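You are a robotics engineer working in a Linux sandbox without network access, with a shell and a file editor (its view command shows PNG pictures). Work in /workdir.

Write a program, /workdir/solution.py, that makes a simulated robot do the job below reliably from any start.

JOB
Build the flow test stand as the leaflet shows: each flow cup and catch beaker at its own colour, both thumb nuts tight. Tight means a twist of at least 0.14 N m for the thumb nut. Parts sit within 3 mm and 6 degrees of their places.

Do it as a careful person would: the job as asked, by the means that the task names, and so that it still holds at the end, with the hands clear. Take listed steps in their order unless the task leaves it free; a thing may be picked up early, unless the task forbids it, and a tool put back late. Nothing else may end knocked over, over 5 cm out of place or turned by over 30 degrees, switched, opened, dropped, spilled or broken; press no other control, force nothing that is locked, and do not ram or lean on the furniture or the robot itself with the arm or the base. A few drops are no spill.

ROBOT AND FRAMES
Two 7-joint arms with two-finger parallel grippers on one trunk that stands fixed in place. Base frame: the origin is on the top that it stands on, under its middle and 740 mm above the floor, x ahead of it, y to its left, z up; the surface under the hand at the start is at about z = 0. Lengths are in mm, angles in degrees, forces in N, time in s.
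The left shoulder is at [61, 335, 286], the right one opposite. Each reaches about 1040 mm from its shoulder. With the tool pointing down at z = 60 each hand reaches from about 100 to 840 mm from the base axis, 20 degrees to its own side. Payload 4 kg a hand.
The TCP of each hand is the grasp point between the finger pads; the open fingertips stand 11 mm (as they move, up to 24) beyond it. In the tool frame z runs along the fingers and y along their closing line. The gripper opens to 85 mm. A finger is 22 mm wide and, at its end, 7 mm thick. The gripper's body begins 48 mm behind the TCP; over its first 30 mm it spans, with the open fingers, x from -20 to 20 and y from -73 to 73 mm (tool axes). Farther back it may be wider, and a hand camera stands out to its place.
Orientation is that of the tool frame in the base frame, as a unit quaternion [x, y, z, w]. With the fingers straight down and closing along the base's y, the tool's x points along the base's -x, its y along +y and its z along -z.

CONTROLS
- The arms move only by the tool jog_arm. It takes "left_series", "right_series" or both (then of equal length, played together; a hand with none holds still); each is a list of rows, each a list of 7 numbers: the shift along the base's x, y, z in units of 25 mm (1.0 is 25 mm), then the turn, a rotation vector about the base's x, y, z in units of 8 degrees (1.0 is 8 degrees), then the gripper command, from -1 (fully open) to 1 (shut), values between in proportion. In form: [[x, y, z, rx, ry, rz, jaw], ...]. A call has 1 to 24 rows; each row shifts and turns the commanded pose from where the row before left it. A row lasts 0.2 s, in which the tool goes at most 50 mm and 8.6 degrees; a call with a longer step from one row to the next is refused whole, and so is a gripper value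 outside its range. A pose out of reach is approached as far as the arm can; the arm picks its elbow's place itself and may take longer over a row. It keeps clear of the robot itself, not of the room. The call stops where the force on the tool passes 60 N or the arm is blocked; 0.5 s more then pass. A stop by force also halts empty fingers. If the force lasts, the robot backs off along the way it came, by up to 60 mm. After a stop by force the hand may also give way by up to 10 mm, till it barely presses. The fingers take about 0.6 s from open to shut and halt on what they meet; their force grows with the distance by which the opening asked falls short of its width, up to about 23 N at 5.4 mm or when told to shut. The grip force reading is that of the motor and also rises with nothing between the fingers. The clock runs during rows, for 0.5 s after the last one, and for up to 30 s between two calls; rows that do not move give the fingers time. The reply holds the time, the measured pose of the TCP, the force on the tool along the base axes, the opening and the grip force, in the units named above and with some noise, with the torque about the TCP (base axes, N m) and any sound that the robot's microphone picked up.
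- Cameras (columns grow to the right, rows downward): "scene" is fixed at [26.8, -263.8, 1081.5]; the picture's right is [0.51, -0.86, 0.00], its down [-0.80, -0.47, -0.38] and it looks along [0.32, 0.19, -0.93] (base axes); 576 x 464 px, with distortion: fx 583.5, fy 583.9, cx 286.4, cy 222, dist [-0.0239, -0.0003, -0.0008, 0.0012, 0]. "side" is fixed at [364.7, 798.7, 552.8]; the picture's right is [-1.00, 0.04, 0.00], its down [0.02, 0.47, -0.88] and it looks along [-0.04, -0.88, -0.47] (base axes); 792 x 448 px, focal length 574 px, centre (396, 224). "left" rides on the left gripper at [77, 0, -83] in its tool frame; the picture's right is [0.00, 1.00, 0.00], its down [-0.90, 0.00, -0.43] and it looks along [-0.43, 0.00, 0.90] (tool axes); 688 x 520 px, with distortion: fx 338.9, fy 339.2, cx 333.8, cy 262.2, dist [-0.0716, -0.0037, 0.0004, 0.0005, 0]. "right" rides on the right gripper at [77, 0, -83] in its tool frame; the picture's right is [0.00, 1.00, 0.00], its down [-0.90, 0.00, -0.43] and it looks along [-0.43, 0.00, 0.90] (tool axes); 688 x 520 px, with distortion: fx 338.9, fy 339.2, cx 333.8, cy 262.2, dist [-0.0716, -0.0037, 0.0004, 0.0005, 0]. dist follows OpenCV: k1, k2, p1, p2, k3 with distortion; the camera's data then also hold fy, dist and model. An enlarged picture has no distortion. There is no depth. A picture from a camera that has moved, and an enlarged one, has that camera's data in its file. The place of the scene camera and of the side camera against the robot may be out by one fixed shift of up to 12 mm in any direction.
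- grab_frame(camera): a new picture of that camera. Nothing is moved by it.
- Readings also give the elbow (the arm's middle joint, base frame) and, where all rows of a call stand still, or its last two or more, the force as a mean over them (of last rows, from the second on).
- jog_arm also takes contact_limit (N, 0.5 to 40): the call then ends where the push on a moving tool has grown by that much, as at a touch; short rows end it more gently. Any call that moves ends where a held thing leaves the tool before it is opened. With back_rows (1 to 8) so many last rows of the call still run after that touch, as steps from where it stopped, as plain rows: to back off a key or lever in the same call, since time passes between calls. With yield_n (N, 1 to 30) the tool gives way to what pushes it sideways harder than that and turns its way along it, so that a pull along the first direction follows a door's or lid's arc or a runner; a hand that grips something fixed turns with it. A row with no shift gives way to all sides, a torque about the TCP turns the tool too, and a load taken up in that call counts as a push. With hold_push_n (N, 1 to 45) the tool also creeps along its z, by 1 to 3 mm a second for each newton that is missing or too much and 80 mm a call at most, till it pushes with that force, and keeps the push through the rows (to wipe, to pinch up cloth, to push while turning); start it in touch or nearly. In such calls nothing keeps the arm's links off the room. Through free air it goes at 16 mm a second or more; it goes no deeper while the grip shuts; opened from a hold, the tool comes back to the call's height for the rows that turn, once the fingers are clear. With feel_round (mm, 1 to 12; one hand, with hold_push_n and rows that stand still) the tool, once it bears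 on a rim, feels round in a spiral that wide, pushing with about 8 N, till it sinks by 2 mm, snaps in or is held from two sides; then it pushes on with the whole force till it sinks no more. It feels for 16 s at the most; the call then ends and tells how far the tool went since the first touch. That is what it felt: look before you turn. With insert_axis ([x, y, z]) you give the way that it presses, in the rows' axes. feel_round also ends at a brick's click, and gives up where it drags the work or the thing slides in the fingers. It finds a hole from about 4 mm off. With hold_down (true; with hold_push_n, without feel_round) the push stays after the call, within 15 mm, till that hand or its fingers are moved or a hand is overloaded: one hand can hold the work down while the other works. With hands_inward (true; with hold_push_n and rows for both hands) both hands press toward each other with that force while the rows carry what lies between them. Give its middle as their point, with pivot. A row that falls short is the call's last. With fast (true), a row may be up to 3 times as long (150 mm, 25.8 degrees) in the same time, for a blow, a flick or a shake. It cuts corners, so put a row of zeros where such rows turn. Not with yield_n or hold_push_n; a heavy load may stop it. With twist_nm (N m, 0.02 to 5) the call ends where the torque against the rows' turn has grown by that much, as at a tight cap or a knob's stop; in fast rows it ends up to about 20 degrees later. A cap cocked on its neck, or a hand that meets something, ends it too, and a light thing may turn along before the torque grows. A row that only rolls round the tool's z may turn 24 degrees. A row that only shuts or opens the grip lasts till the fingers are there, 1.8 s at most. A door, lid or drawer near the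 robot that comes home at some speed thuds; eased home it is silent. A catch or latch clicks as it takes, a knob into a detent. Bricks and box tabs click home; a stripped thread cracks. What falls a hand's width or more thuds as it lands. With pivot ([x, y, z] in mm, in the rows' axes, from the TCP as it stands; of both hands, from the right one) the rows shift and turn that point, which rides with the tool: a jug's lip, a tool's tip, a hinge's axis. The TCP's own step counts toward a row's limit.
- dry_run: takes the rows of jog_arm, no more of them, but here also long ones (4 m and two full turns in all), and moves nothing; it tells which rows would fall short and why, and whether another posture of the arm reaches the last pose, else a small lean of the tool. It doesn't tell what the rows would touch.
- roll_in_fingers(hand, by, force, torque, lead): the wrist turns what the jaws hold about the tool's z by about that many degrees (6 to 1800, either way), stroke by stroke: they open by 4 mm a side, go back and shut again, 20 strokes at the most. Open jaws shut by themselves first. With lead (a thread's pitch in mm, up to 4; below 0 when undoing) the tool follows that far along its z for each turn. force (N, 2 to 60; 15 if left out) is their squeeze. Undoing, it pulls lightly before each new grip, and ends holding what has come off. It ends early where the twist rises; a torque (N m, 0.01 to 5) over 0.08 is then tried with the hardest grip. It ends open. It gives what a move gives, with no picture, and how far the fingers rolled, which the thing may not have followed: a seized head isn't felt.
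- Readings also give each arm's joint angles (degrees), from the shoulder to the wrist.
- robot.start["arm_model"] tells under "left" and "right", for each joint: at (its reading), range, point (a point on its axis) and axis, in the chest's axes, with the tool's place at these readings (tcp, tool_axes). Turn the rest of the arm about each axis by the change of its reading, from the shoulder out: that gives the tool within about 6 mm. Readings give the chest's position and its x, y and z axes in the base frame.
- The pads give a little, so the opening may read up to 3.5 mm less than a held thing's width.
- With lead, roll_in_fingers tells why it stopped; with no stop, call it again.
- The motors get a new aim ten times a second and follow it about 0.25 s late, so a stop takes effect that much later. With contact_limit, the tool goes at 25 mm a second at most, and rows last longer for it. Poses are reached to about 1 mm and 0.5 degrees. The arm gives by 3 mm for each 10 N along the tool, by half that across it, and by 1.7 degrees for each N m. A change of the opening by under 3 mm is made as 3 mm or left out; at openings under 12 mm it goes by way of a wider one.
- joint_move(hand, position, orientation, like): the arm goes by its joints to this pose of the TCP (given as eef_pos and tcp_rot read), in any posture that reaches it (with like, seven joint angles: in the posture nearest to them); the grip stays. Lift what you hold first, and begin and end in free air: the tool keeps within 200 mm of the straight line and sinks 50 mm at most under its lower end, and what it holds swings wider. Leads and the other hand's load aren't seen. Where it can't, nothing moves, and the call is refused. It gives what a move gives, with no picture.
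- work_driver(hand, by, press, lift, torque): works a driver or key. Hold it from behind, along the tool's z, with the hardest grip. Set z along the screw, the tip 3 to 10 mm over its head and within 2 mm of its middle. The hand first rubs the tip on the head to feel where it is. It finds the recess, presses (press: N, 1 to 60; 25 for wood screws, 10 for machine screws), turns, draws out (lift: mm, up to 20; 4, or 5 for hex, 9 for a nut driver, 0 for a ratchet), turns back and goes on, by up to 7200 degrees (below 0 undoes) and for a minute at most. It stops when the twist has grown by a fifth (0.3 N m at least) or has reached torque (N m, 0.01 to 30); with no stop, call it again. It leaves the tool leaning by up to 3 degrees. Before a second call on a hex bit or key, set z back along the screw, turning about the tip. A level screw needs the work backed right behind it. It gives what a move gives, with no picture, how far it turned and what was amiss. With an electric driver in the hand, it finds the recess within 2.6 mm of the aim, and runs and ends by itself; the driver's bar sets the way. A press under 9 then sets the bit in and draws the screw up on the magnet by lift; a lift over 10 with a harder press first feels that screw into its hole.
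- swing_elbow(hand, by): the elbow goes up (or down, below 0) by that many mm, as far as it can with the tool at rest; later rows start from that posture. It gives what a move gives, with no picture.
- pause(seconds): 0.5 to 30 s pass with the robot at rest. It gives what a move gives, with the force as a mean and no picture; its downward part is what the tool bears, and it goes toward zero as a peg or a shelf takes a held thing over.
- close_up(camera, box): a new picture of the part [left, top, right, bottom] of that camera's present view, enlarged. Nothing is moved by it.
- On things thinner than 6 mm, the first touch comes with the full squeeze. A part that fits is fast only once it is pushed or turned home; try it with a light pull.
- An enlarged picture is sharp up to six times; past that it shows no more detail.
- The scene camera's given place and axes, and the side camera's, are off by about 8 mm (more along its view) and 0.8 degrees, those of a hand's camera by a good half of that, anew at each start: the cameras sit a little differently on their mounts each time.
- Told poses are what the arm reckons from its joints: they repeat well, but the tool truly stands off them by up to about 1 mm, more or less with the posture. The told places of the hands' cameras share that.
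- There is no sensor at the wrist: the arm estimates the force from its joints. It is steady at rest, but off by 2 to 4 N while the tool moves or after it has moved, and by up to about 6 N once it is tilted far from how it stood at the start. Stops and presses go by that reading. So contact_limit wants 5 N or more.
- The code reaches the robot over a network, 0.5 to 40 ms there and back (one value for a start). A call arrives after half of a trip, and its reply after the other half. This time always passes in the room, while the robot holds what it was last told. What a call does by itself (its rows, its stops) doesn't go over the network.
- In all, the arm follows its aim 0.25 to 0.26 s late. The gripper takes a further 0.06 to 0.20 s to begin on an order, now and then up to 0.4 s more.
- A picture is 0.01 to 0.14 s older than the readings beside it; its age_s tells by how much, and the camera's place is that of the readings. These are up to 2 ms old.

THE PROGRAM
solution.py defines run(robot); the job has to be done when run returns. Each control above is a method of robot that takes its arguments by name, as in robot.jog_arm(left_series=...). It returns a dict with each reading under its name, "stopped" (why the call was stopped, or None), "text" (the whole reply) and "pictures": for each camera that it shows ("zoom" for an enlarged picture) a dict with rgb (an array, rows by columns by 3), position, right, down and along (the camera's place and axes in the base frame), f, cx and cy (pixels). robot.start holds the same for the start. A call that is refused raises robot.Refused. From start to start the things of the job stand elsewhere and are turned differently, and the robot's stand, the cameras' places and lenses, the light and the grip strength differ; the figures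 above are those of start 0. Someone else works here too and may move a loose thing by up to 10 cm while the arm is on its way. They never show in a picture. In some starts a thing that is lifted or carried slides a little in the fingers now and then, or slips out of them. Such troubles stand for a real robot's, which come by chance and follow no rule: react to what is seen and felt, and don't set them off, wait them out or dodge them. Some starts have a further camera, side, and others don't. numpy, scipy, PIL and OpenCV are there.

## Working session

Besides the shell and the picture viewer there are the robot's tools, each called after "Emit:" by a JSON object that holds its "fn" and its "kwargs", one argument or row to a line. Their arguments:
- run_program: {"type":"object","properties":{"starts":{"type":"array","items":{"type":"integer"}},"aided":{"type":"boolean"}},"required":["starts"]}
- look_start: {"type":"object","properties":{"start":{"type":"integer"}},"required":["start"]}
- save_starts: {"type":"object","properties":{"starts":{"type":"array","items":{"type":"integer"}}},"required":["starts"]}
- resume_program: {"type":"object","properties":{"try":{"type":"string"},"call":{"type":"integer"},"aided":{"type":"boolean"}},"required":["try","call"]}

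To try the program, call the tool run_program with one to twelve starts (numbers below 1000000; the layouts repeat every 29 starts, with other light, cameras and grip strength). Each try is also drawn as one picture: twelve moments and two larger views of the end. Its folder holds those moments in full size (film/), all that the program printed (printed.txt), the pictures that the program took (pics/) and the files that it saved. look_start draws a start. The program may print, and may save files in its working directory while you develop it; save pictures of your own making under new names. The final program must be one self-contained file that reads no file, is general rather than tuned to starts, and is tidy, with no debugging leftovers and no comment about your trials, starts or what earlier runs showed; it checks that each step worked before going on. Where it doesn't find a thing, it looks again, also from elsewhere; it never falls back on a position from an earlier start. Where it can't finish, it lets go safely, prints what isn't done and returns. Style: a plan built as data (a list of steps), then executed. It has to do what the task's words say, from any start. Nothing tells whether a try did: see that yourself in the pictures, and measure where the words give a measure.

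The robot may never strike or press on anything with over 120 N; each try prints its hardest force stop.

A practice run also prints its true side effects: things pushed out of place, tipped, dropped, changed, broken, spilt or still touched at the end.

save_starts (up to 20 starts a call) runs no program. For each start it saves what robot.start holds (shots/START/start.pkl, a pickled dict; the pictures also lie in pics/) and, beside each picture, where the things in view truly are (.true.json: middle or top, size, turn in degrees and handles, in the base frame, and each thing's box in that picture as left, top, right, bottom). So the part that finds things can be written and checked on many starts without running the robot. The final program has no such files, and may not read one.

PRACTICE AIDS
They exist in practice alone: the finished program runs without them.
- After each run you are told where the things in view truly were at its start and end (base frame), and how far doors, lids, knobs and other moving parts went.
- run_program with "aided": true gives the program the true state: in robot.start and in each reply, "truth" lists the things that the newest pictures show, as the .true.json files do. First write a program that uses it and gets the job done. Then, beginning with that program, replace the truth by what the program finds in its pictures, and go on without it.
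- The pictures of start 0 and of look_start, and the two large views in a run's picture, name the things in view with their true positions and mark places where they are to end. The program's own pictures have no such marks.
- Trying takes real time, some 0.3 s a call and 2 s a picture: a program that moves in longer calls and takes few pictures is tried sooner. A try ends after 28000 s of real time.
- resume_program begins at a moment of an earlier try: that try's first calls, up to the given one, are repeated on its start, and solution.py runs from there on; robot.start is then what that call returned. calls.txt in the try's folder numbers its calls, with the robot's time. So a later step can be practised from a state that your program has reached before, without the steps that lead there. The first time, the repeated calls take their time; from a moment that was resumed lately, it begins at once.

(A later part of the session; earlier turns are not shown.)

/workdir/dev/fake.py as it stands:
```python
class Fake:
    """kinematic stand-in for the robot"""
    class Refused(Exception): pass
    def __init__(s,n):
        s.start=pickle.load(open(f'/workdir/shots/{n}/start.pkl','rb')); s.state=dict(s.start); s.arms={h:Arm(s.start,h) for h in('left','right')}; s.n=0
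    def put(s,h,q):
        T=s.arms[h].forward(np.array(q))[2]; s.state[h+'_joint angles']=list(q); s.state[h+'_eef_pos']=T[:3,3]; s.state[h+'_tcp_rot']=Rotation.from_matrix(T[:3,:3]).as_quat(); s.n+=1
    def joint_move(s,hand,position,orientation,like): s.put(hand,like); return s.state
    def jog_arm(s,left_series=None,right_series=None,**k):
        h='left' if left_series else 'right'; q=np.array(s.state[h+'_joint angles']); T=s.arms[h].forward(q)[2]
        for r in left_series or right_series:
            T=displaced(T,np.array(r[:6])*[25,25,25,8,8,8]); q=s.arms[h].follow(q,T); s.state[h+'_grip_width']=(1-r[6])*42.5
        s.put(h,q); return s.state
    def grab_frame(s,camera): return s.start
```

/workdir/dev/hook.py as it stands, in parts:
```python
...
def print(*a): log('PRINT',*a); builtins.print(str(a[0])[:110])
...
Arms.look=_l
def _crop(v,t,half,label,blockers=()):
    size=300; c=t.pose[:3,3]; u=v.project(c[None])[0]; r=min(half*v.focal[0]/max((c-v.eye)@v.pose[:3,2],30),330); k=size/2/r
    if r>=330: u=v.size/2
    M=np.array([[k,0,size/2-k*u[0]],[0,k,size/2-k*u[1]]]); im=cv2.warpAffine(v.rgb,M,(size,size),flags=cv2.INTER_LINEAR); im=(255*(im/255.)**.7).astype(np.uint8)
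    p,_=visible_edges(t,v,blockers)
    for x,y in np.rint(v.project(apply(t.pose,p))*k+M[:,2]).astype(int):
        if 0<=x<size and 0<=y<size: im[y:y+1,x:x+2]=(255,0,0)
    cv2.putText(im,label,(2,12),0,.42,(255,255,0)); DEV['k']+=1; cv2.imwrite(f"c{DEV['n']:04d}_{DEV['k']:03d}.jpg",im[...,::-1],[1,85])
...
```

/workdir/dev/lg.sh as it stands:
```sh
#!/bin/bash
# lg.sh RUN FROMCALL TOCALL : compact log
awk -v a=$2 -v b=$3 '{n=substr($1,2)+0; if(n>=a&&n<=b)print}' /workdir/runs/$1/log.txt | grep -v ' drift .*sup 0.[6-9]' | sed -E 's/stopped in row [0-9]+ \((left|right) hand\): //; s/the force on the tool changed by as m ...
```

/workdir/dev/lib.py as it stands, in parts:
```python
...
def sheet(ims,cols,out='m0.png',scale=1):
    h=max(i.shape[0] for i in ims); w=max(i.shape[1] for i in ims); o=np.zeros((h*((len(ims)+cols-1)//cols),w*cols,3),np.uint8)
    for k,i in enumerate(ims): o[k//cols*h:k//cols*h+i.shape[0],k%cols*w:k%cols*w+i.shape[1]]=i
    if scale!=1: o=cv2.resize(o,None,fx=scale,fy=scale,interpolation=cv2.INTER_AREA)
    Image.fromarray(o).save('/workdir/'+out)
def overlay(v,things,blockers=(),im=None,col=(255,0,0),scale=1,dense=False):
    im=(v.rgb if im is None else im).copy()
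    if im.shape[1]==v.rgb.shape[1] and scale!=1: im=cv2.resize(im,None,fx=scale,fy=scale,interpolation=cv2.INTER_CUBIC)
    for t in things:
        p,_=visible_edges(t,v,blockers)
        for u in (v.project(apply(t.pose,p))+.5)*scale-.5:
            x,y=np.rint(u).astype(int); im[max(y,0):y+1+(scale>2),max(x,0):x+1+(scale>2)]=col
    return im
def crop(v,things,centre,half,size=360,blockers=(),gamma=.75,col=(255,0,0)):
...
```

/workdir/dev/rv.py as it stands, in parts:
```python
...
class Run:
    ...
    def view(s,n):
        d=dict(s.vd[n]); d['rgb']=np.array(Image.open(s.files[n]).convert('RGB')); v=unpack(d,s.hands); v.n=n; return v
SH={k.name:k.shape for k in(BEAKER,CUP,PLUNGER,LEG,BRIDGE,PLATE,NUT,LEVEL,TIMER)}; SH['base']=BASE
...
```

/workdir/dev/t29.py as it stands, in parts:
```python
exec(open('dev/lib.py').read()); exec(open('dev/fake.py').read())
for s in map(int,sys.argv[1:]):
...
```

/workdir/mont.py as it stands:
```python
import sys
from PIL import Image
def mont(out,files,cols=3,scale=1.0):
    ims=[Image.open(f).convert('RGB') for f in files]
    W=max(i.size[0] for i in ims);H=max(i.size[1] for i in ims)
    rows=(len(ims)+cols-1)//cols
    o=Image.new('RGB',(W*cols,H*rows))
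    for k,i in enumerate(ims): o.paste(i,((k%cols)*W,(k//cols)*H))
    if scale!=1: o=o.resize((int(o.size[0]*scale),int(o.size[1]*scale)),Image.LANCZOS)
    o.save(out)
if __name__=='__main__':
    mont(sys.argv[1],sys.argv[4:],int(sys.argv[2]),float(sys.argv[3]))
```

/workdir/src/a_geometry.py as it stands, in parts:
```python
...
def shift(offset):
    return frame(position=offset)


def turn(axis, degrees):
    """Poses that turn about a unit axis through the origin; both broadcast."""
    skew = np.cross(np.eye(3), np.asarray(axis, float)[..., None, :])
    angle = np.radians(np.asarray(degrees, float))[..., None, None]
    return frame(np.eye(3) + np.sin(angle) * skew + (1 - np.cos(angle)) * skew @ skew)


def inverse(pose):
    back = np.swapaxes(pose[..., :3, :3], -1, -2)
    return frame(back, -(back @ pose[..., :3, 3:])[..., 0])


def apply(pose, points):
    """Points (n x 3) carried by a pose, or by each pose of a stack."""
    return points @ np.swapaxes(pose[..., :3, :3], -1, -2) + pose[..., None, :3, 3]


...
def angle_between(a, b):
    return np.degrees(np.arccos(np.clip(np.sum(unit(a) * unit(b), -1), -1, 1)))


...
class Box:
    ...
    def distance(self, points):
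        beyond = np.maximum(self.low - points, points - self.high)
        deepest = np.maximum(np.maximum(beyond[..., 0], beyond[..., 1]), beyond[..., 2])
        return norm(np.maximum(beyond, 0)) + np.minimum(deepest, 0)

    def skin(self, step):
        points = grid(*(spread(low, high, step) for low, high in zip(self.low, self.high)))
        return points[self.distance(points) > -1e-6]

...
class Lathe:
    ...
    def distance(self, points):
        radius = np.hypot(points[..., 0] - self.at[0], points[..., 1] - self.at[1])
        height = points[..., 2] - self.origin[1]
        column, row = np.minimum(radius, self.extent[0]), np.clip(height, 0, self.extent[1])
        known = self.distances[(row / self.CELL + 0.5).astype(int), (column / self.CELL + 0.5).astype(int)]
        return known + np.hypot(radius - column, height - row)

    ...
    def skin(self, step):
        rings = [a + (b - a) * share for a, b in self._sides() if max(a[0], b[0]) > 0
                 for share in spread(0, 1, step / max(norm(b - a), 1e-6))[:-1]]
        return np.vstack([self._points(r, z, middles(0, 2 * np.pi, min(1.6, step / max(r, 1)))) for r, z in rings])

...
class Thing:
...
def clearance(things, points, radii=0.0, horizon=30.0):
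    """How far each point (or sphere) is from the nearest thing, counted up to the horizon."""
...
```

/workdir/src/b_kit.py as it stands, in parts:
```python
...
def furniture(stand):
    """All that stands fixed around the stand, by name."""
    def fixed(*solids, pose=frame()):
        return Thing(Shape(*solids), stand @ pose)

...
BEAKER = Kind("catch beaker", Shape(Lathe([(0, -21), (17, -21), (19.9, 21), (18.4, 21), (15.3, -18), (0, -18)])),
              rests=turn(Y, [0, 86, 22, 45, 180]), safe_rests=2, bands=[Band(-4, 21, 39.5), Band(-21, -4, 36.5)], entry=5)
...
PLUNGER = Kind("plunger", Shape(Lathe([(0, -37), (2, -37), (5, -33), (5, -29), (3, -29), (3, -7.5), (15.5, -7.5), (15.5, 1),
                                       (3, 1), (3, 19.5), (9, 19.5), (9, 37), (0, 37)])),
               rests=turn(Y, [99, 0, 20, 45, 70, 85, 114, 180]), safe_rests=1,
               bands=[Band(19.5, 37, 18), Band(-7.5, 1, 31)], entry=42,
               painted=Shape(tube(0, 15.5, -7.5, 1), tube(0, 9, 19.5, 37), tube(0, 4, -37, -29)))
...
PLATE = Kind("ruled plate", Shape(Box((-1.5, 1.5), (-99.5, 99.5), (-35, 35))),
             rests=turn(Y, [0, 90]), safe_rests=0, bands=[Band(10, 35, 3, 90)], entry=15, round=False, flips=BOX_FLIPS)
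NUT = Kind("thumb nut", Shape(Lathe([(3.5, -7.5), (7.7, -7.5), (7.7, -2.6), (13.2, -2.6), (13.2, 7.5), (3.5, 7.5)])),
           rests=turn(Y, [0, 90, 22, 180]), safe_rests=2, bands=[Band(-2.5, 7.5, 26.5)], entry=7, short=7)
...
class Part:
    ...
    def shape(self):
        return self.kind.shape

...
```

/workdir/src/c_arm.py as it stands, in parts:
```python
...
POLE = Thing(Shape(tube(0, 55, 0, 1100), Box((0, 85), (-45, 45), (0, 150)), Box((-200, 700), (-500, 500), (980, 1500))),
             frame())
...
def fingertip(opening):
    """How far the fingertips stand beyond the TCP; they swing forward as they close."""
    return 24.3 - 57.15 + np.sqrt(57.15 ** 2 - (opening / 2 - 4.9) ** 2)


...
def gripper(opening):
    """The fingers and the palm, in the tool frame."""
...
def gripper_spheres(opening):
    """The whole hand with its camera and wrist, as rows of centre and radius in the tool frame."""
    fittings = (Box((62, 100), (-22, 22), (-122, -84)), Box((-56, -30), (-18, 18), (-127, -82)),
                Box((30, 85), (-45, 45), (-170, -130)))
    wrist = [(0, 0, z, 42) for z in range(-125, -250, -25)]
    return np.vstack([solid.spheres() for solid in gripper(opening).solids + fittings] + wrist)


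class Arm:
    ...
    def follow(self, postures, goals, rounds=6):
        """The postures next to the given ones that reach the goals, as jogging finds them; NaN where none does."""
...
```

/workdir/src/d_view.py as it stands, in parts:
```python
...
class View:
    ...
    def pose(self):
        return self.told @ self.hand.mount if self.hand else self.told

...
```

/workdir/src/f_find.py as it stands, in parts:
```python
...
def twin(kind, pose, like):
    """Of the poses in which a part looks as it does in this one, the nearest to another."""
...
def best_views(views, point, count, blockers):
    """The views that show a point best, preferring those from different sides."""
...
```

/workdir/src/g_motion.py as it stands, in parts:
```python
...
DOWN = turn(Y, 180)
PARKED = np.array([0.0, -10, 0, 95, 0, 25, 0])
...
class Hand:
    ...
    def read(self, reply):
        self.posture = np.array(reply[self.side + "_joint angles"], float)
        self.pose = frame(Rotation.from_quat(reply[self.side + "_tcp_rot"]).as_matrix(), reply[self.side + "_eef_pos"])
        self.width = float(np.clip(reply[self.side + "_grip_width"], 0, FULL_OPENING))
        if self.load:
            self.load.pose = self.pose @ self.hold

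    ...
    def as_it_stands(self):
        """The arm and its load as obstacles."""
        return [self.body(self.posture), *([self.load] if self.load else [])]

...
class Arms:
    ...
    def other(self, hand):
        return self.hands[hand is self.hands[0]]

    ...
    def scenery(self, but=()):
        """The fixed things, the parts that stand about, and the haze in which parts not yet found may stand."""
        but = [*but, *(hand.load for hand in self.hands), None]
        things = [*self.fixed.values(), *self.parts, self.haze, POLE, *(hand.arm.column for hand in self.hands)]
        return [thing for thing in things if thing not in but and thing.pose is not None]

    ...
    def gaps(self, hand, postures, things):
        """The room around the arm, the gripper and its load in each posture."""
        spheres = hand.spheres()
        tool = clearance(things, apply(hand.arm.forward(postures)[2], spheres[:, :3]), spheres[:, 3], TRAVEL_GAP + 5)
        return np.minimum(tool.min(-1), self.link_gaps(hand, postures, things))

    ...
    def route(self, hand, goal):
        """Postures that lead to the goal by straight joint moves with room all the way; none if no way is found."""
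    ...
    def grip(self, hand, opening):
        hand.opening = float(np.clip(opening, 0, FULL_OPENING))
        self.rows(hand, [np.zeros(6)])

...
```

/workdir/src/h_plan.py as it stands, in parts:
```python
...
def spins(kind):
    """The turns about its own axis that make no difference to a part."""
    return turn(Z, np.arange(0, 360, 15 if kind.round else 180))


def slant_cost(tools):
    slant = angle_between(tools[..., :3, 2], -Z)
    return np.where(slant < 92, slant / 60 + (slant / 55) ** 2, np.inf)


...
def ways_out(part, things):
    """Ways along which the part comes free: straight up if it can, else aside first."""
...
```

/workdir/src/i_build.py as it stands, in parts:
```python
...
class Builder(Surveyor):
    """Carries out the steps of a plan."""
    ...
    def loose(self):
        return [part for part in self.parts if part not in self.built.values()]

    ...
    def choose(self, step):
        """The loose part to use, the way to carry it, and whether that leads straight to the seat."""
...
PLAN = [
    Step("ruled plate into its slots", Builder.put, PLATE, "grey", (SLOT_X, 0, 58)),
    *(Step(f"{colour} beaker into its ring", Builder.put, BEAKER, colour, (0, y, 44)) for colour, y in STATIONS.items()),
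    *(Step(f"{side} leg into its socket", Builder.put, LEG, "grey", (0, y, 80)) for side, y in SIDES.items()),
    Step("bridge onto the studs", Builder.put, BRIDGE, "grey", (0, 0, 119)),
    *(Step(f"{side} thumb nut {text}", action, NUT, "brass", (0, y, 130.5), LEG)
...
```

View /workdir/m0.png

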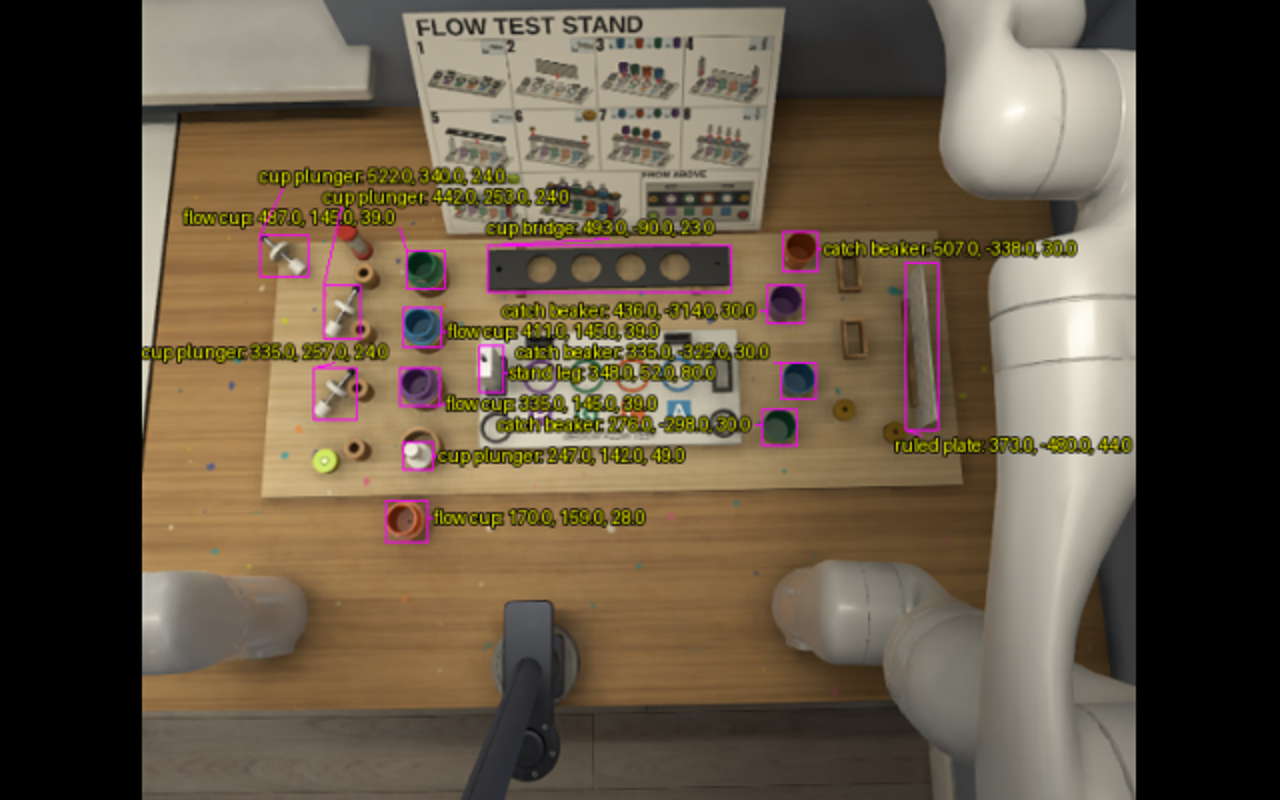

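```bash
cd /workdir && bash dev/lg.sh 017_start19 119 158 130 | grep -v firm | head -40; bash dev/lg.sh 017_start19 201 229 130 | grep -E 'side|gauge|drift'; grep -h -B3 -A1 'left the tool' runs/016_start1/log.txt | cut -c1-150
```

```text
[119 277s] sits_at leg 1v sup 0.80 n 172 [-0.9 -0.5 0.2 0.3 1.6 1.2]
[119 277s] ==== STEP bridge onto the studs rss 249 cpu 47
[119 277s] plan 0.3s right direct cost 0.1 at [145.3 0.1 23.3] tilt 0 slant 0/0 w 54 open 76.0 way 1 to [0. -0. 132.9]
[128 304s] reached True 54.0
[130 306s] slid bridge 1v sup 0.96 n 160 [-0.5 -0.4 0.4 0. 0. -0.1]
[130 306s] gauge misfit 69.0 [-0.6 -0.1 68.3 -0.2 -0.1 -0.1]
[136 316s] side view True 0.5s [-259.5 95. 290.3] [108.3 -5.1 -3.5 135. 53. 64.7 57.8]
[138 316s] slid bridge 2v sup 0.77 n 560 [-0.2 0.1 0.8 -0.3 0.4 -0.1]
[138 316s] gauge misfit 34.8 [0.7 1.8 34. -0.2 0.3 0.]
[143 320s] slid bridge 2v sup 0.75 n 560 [-0. 0. 0. -0.2 0. 0.]
[143 320s] gauge misfit 31.0 [-0.3 -0.1 30.3 -0.3 -0. 0.]
[145 324s] jog_arm STOP contact [1.0, 0.0, -1.2]
[145 324s] lowered 22.2 off [0.55 0.82]
[147 324s] slid bridge 2v sup 0.76 n 560 [0. 0.1 0. -0.2 -0. -0.]
[147 324s] gauge misfit 23.0 [0.3 1. 22.2 -0.2 0.2 0.]
[153 328s] slid bridge 2v sup 0.75 n 559 [0. -0. -0. -0.1 0. -0.]
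[153 328s] gauge misfit 30.7 [0.5 -0.5 30.1 -0.2 0.2 -0.]
[156 333s] jog_arm STOP contact [0.9, -0.1, -0.5]
[156 333s] lowered 22.4 off [0.16 0.06]
[158 333s] slid bridge 2v sup 0.78 n 559 [-0.1 0. -0. -0.1 0. 0.]
[158 333s] gauge misfit 23.0 [0.3 0.1 22.3 -0.2 0.3 -0.]
[210 399s] gauge misfit 67.8 [-1.8 -0.2 67.5 0.1 -0.1 0.]
[215 409s] side view True 0.9s [-259.3 94.4 290.7] [106.9 -5. -4.5 134.6 52.7 64.7 58.3]
[217 409s] gauge misfit 35.2 [0.9 1.1 35. 0. 0.4 -0.]
[220 410s] gauge misfit 30.4 [-0.1 -0.3 30.1 0.1 0.1 -0.]
[224 415s] gauge misfit 0.9 [0.2 -0.2 0.2 0.1 0.4 0.2]
[77 174s] ==== STEP ruled plate into its slots
[77 174s] plan 0.5s right direct cost 1.2 at [  25.3 -390.3   44.2] tilt 0 slant 0/0 w 3 open 25.0 way 1 to [44.8 -0.  97.9]
[81 220s]     confirm plate 1v sup 0.92 n 174 [-0. -0.  0. -0. -0.  0.]
[86 227s] jog_arm STOP stopped in row 6 (right hand): the held thing left the tool; the commanded pose is now the measured one [-1.1, -0.5, -0.5]
[86 227s] PRINT ruled plate into its slots: the ruled plate slipped out of the fingers
--
[396 908s] ==== STEP right thumb nut onto its stud
[396 908s] plan 0.1s left direct cost 0.6 at [-100.2 -315.3   16.6] tilt 0 slant 0/0 w 26.5 open 48.5 way 1 to [   0.  -142.   157.2]
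[401 924s]     confirm nut 1v sup 0.95 n 84 [ 0.  -0.   0.  -0.3 -0.5  0.1]
[408 934s] jog_arm STOP stopped in row 11 (left hand): the held thing left the tool; the commanded pose is now the measured one [-0.3, 1.2, -0.3]
[408 934s] PRINT right thumb nut onto its stud: the thumb nut slipped out of the fingers
--
[427 981s] plan 0.7s left direct cost 0.9 at [-101.9 -313.3   16.8] tilt 0 slant 0/0 w 26.5 open 48.5 way 1 to [   0.  -142.   157.2]
[435 998s]     confirm nut 1v sup 0.94 n 84 [ 0.  -0.1  0.  -0.5 -0.4 -0.1]
[440 1006s] reached True 25.2
[441 1008s] joint_move STOP stopped (left hand): the held thing left the tool; the commanded pose is now the measured one [0.2, 1.1, -1.0]
[441 1008s] SOUND ['heard: thud']
```

```bash
cd /workdir && cat dev/t24.py; grep ' drift' runs/017_start19/log.txt | sed -n 8,30p | cut -c1-120
```

```text
exec(open('dev/rv.py').read())
ims=[]; R=Run(sys.argv[1]); half=float(sys.argv[2])
for n in map(int,sys.argv[3:]):
    v=R.view(n); f=[f for f in R.fits if f['who'] in('slid','check','confirm','tighten') and n in f['n']][-1]; d=[f for f in R.fits if f['who']=='drift' and n in f['n']]
    t=Thing(SH[f['name']],f['pose']); v0=R.view(n); v.told=f['told'][f['n'].index(n)]
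    im=crop(v,[t],t.position,half,480,col=(0,255,0))
    if d:
        b=Thing(BASE,v.told@inverse(v0.told)@d[0]['pose']); im2=crop(v,[b],t.position,half,480,[t]); m=(im2==(255,0,0)).all(-1); im[m]=(255,0,0)
    cv2.putText(im,f"{n} {f['who']} {f['support']:.2f}",(3,14),0,.5,(255,255,0)); ims.append(im)
sheet(ims,4)
[119 277s]     drift base 1v sup 0.70 n 1291 [-0.31  0.38  1.49  0.    0.   -0.01]
[130 306s]     drift base 1v sup 0.94 n 61 [ 0.57 -0.25 -0.03 -0.    0.   -0.1 ]
[138 316s]     drift base 1v sup 0.92 n 127 [ 0.6  -1.89 -0.47 -0.   -0.   -0.04]
[138 316s]     drift base 1v sup 0.66 n 1365 [ 0.11 -0.64 -0.6  -0.    0.    0.12]
[143 320s]     drift base 1v sup 0.94 n 129 [ 0.42 -1.94 -0.6  -0.   -0.   -0.02]
[143 320s]     drift base 1v sup 0.66 n 1364 [ 0.   -0.76 -0.64 -0.    0.    0.13]
[147 324s]     drift base 1v sup 0.95 n 128 [ 0.62 -2.08 -0.67 -0.   -0.   -0.01]
[147 324s]     drift base 1v sup 0.66 n 1365 [-0.03 -0.69 -0.63 -0.    0.    0.12]
[153 328s]     drift base 1v sup 0.94 n 130 [ 0.59 -2.06 -0.58 -0.   -0.   -0.04]
[153 328s]     drift base 1v sup 0.65 n 1365 [ 0.04 -0.67 -0.66 -0.    0.    0.13]
[158 333s]     drift base 1v sup 0.95 n 131 [ 0.38 -1.99 -0.49 -0.   -0.   -0.03]
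[158 333s]     drift base 1v sup 0.66 n 1363 [-0.1  -0.76 -0.56 -0.    0.    0.11]
[163 336s]     drift base 1v sup 0.90 n 130 [ 0.61 -1.96 -0.14 -0.    0.   -0.09]
[163 336s]     drift base 1v sup 0.66 n 1365 [ 0.06 -0.75 -0.64 -0.    0.    0.14]
[167 340s]     drift base 1v sup 0.84 n 143 [ 0.68 -1.93 -0.56 -0.   -0.   -0.04]
[167 340s]     drift base 1v sup 0.65 n 1365 [-0.02 -0.7  -0.62 -0.    0.    0.13]
[172 344s]     drift base 1v sup 0.93 n 83 [ 0.56 -2.15 -0.21 -0.   -0.   -0.11]
[172 344s]     drift base 1v sup 0.65 n 1365 [ 0.06 -0.66 -0.67 -0.    0.    0.13]
[177 348s]     drift base 1v sup 0.85 n 146 [ 0.32 -2.01 -0.44 -0.   -0.   -0.05]
[177 348s]     drift base 1v sup 0.66 n 1365 [-0.03 -0.76 -0.61 -0.    0.    0.13]
[182 352s]     drift base 1v sup 0.91 n 130 [ 0.51 -2.17 -0.16 -0.   -0.   -0.08]
[182 352s]     drift base 1v sup 0.65 n 1365 [ 0.15 -0.64 -0.73 -0.    0.    0.14]
[187 357s]     drift base 1v sup 0.82 n 154 [ 0.57 -2.19 -0.42 -0.   -0.   -0.07]
```

```bash
cd /workdir && cat > dev/t30.py <<'E'
exec(open('dev/rv.py').read())
R=Run(sys.argv[1]); ims=[]
for n in map(int,sys.argv[2:]):
    v=R.view(n); im=v.rgb
    fs=[f for f in R.fits if n in f['n'] and f['who']!='firm']
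    for f in fs:
        v.told=f['told'][f['n'].index(n)]; bl=[Thing(SH[a],T) for a,T in f['blockers']]
        im=overlay(v,[Thing(SH[f['name']],f['pose'])],bl,im,(255,0,0) if f['who']=='drift' else (0,255,0))
    im=im.copy(); cv2.putText(im,str(n)+' '+' '.join(f"{f['who']} {f['support']:.2f}" for f in fs),(3,14),0,.5,(255,255,0)); ims.append(im)
sheet(ims,2)
E
python3 dev/t30.py 017_start19 146 147 219 220
```

```text
(no output)
```

View /workdir/m0.png

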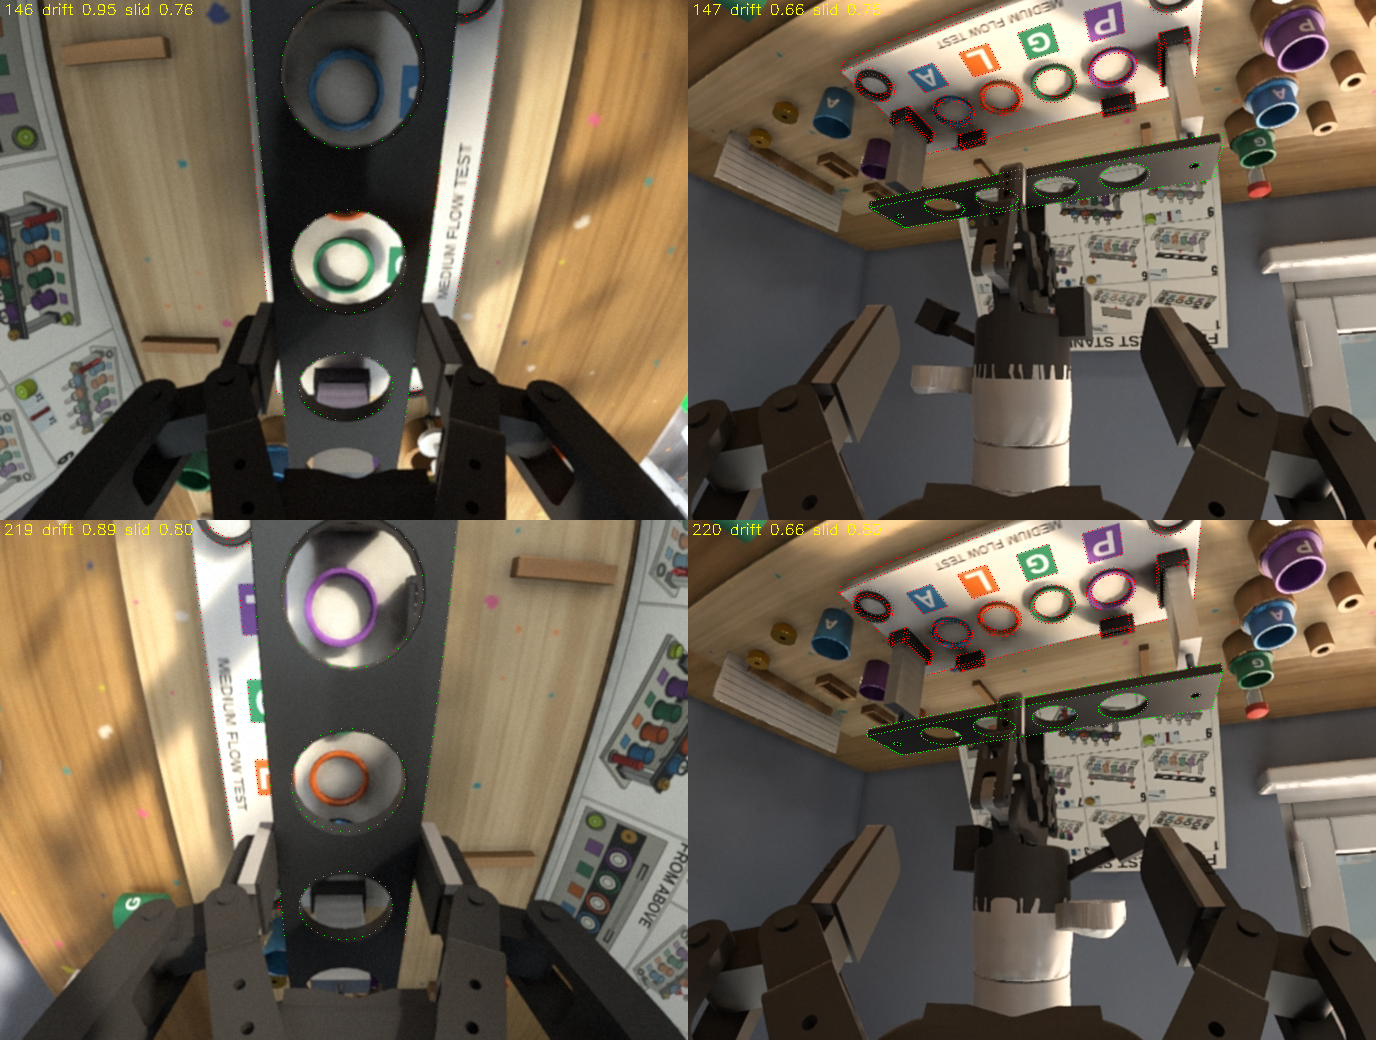

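```bash
cd /workdir && cat > dev/t31.py <<'E'
exec(open('dev/rv.py').read())
R=Run(sys.argv[1]); name=sys.argv[2]; half=float(sys.argv[3]); ims=[]
for f in R.fits:
    if name in f['name'] and f['who'] in sys.argv[4].split(',') and int(sys.argv[5])<=f['n'][0]<=int(sys.argv[6]):
        v=R.view(f['n'][0]); t=Thing(SH[f['name']],f['pose'])
        im=crop(v,[t] if len(sys.argv)<8 else [],t.position,half,220,col=(255,0,0)); cv2.putText(im,f"{f['n'][0]} {f['who']} {f['support']:.2f} t{angle_between(f['pose'][:3,2],Z):.0f}",(3,14),0,.45,(255,255,0)); ims.append(im)
sheet(ims[:18],6)
E
python3 dev/t31.py 017_start19 level 30 confirm 0 9999 x
```

```text
(no output)
```

View /workdir/m0.png

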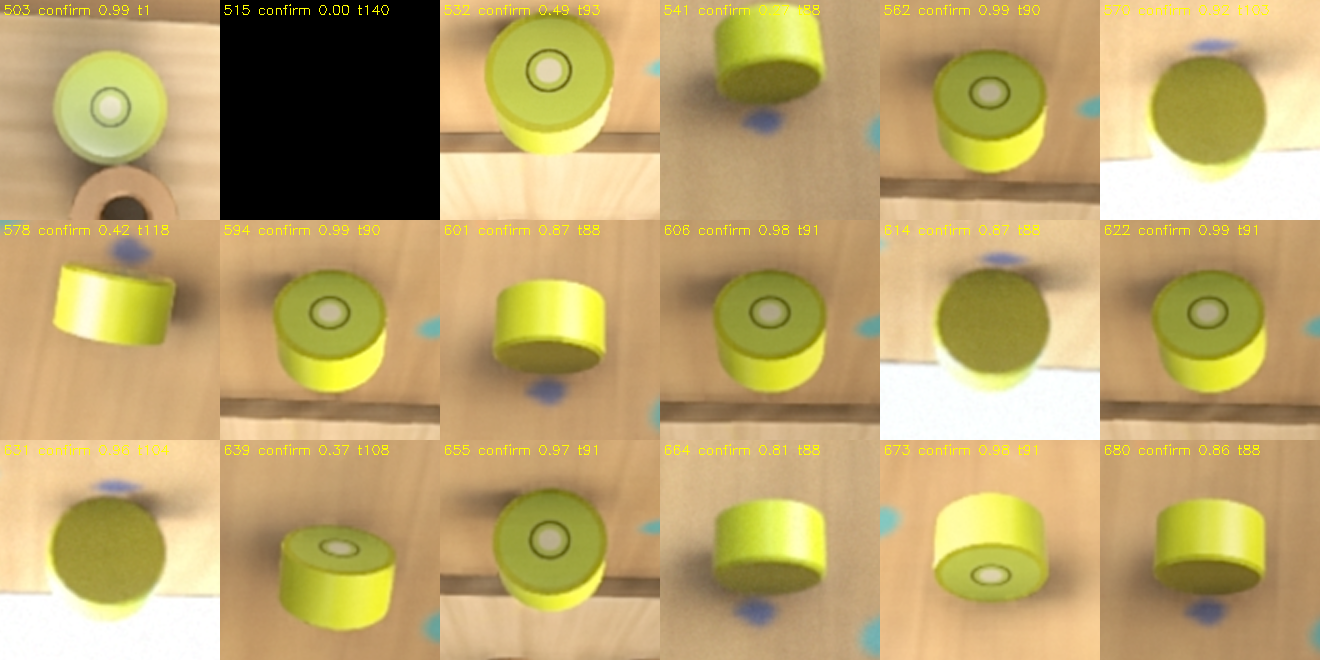

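```bash
cd /workdir && bash dev/lg.sh 017_start18 0 9999 170 | grep -E 'plan|PRINT|lowered|found' | cut -c1-140 | tail -32 | head -22; cat > dev/t32.py <<'E'
exec(open('dev/rv.py').read())
R=Run(sys.argv[1]); p=apply(R.stand,np.array([eval(sys.argv[2])],float))[0]; half=float(sys.argv[3]); ims=[]
vs=[R.view(n) for n in sorted(R.vd) if int(sys.argv[4])<=n<=int(sys.argv[5])]
for v in best_views(vs,p,4,[]):
    im=crop(v,[],p,half,330); cv2.putText(im,str(v.n),(3,14),0,.45,(255,255,0)); ims.append(im)
sheet(ims,4)
E
python3 dev/t32.py 017_start18 "(-68,294,24)" 75 380 439; cp m0.png m1.png;  python3 dev/t32.py 017_start2 "(158,351,24)" 75 380 420; python3 mont.py m2.png 1 1 m1.png m0.png
```

```text
[149 338s] lowered 0.2 off [0.24 -0.58]
[156 344s] plan 0.7s right direct cost 0.2 at [-13.1 234.9 39.1] tilt 0 slant 0/0 w 38 open 60.0 way 1 to [0. 87. 152.4]
[180 390s] lowered 13.4 off [0.31 0.54]
[186 399s] plan 0.1s right direct cost 0.2 at [138.9 235.1 38.9] tilt 0 slant 0/0 w 38 open 60.0 way 1 to [0.4 28.3 152.3]
[204 428s] lowered 13.1 off [0.24 0.53]
[210 438s] plan 0.1s right direct cost 0.2 at [-89.4 234.7 39.1] tilt 0 slant 0/0 w 38 open 60.0 way 1 to [1.6 -30.3 152.3]
[226 466s] lowered 13.2 off [0.71 0.33]
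[232 490s] plan 0.1s right direct cost 0.5 at [62.9 235.1 39.2] tilt 0 slant 0/0 w 38 open 60.0 way 1 to [0.7 -88.1 152.3]
[247 516s] lowered -0.9 off [0.21 -0.02]
[252 521s] plan 9.8s left direct cost 4.4 at [175.2 350.9 24.6] tilt 98 slant 41/60 w 18 open 40.0 way 1 to [14.8 94.6 182.5]
[275 582s] lowered 14.0 off [0.87 0.29]
[280 587s] plan 7.8s left direct cost 4.5 at [26.5 456.5 15.6] tilt 99 slant 54/45 w 18 open 40.0 way 1 to [-5.7 14.7 180.4]
[300 632s] lowered -0.7 off [-0.02 -0.24]
[305 637s] plan 5.9s right direct cost 7.1 at [-184. 198. 15.7] tilt 99 slant 9/90 w 18 open 40.0 way 1 to [12. -41.5 170.5]
[327 686s] lowered 11.3 off [0.78 0.13]
[342 718s] lowered 0.7 off [-0.85 0.05]
[349 724s] PRINT plunger into the blue cup: no grip on the part has room
[365 766s] found 4v 3s gr plun [-68, 295, 24] t99 s1.10
[365 766s] PRINT plunger into the blue cup: no grip on the part has room
[377 810s] found 4v 3s gr plun [-68, 295, 24] t99 s1.10
[377 810s] PRINT plunger into the blue cup: no grip on the part has room
[389 853s] found 4v 3s gr plun [-68, 294, 23] t99 s1.10
```

View /workdir/m2.png

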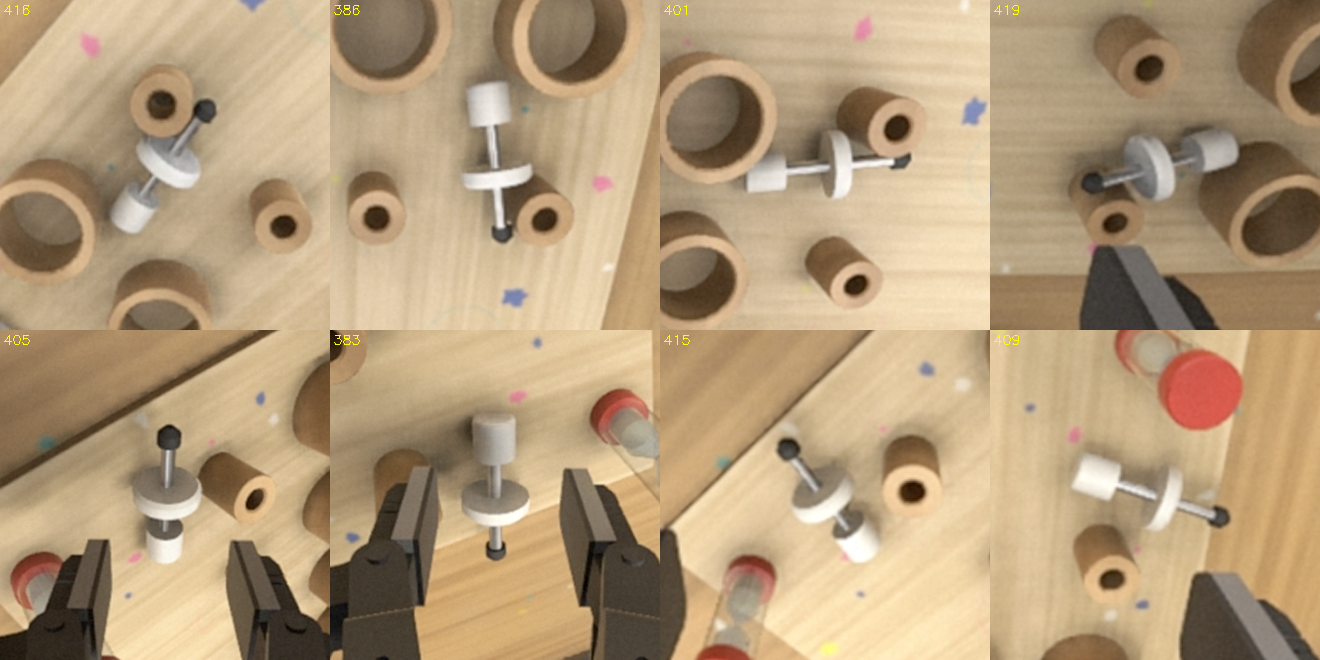

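```bash
cd /workdir
cat > dev/t28.py <<'E'
exec(open('dev/rv.py').read()); exec(open('dev/fake.py').read())
def builder(name,call=None):
    R=Run(name); st=[s for s in R.states if call in(None,s['n'])][0]; B=Builder(Fake(int(name.split('start')[1])%29),PLAN); B.fixed=furniture(st['stand'])
    if name.startswith('017'): B.parts.sort(key=lambda p:p.kind in(PLATE,BEAKER,NUT))
    for p,T in zip(B.parts,st['poses']): p.pose=T
    B.built={k:B.parts[i] for k,i in st['built'].items()}; B.done={s for s in PLAN if s.text in st['done']}
    for h in B.hands: B.robot.put(h.side,PARKED)
    for h in B.hands: h.read(B.robot.state)
    return B,[s for s in PLAN if s.text==st['step']][0],R
def rel(B,p): return apply(inverse(B.stand),np.array([p]))[0].round()
def tname(B,t): return ([k for k,v in B.fixed.items() if v is t] or [getattr(getattr(t,'kind',0),'name','pole' if t is POLE else 'arm/col')])[0]
E
cat > /tmp/a.py <<'E'
exec(open('dev/t28.py').read())
for name,call in(('017_start6',67),('017_start19',498)):
    B,step,R=builder(name,call); part,c,d=B.choose(step); h=c.hand; print(h.side,d,c.pick.posture,c.place.posture,c.place.tool[:3,3],c.place.tool[:3,2])
    h.load,h.hold,h.width,h.opening=part,inverse(c.grip.tool),c.grip.width,0; h.posture=h.arm.follow(c.pick.posture,shift(c.pick.way[-1])@c.pick.tool,8)
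    things=B.scenery()+B.other(h).as_it_stands()
    for t in things:
        g=B.gaps(h,np.array([h.posture,c.place.posture]),[t])
        if g.min()<17: print('  ',g,tname(B,t))
    for k in range(3): t=time.time(); r=B.route(h,c.place.posture); print(len(r),time.time()-t)
B,step,R=builder('017_start18',349); part=[p for p in B.loose() if p.kind is PLUNGER][0]; things=B.scenery([part]); print(len(ways_out(part,things)))
res=[]
for z,lean,depth,w in product(np.arange(8,40,2.),range(45,136,15),(-1,1,3,5),(18,)):
    tool=shift(z*Z)@turn(Y,lean)@DOWN@shift((depth-fingertip(w))*Z)
    own=gripper(w+6).distance(apply(inverse(tool),PLUNGER.shape.skin(3)),5).min()
    tools=part.pose@spins(PLUNGER)@tool; tools=tools[np.isfinite(slant_cost(tools))]; sp=gripper_spheres(w+8)
    g=clearance(things,apply(tools,sp[:,:3]),sp[:,3]).min(1); res.append((g.max(),own,z,lean,depth,angle_between(tools[g.argmax(),:3,2],-Z)))
res=np.array(res); res=res[res[:,1]>1.5]; print(res[np.argsort(-res[:,0])[:12]])
E
python3 /tmp/a.py
```

```text
right False [-40.23  35.11  -0.04 106.71   0.03  38.19 -96.5 ] [ 147.88   70.53   -0.16  126.55 -146.81  -75.66   -9.38] [ 110.65 -169.55   65.71] [ 1. -0. -0.]
   [ 2.98 18.  ] right wall
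0 1.4484236240386963
0 1.5597329139709473
0 1.4074513912200928
left False [-16.54  36.06 -22.46 121.9   10.73  54.9  162.95] [146.27  52.6   -0.91 127.68  33.64  60.15  -0.88] [ 48.69 149.58  23.95] [ 0.87  0.   -0.5 ]
0 0.9964199066162109
0 1.121133804321289
0 1.075463056564331
1
[[  6.21   2.    14.    90.    -1.    17.26]
 [  5.48   2.    14.    90.     1.    17.26]
 [  5.2    2.    14.    90.     5.     8.63]
 [  4.93   2.    14.    90.     3.     8.63]
 [  4.5    3.08  16.    90.    -1.    17.26]
 [  4.5    3.03  16.    90.     1.    17.26]
 [  3.75   2.81  18.   105.     1.    16.  ]
 [  3.75   2.81  18.   105.    -1.    16.  ]
 [  3.48   2.81  18.   105.     3.    16.  ]
 [  3.43   3.03  16.    90.     5.     8.63]
 [  3.27   3.03  16.    90.     3.    17.26]
 [  2.75   3.03  18.    90.     3.    17.26]]
```

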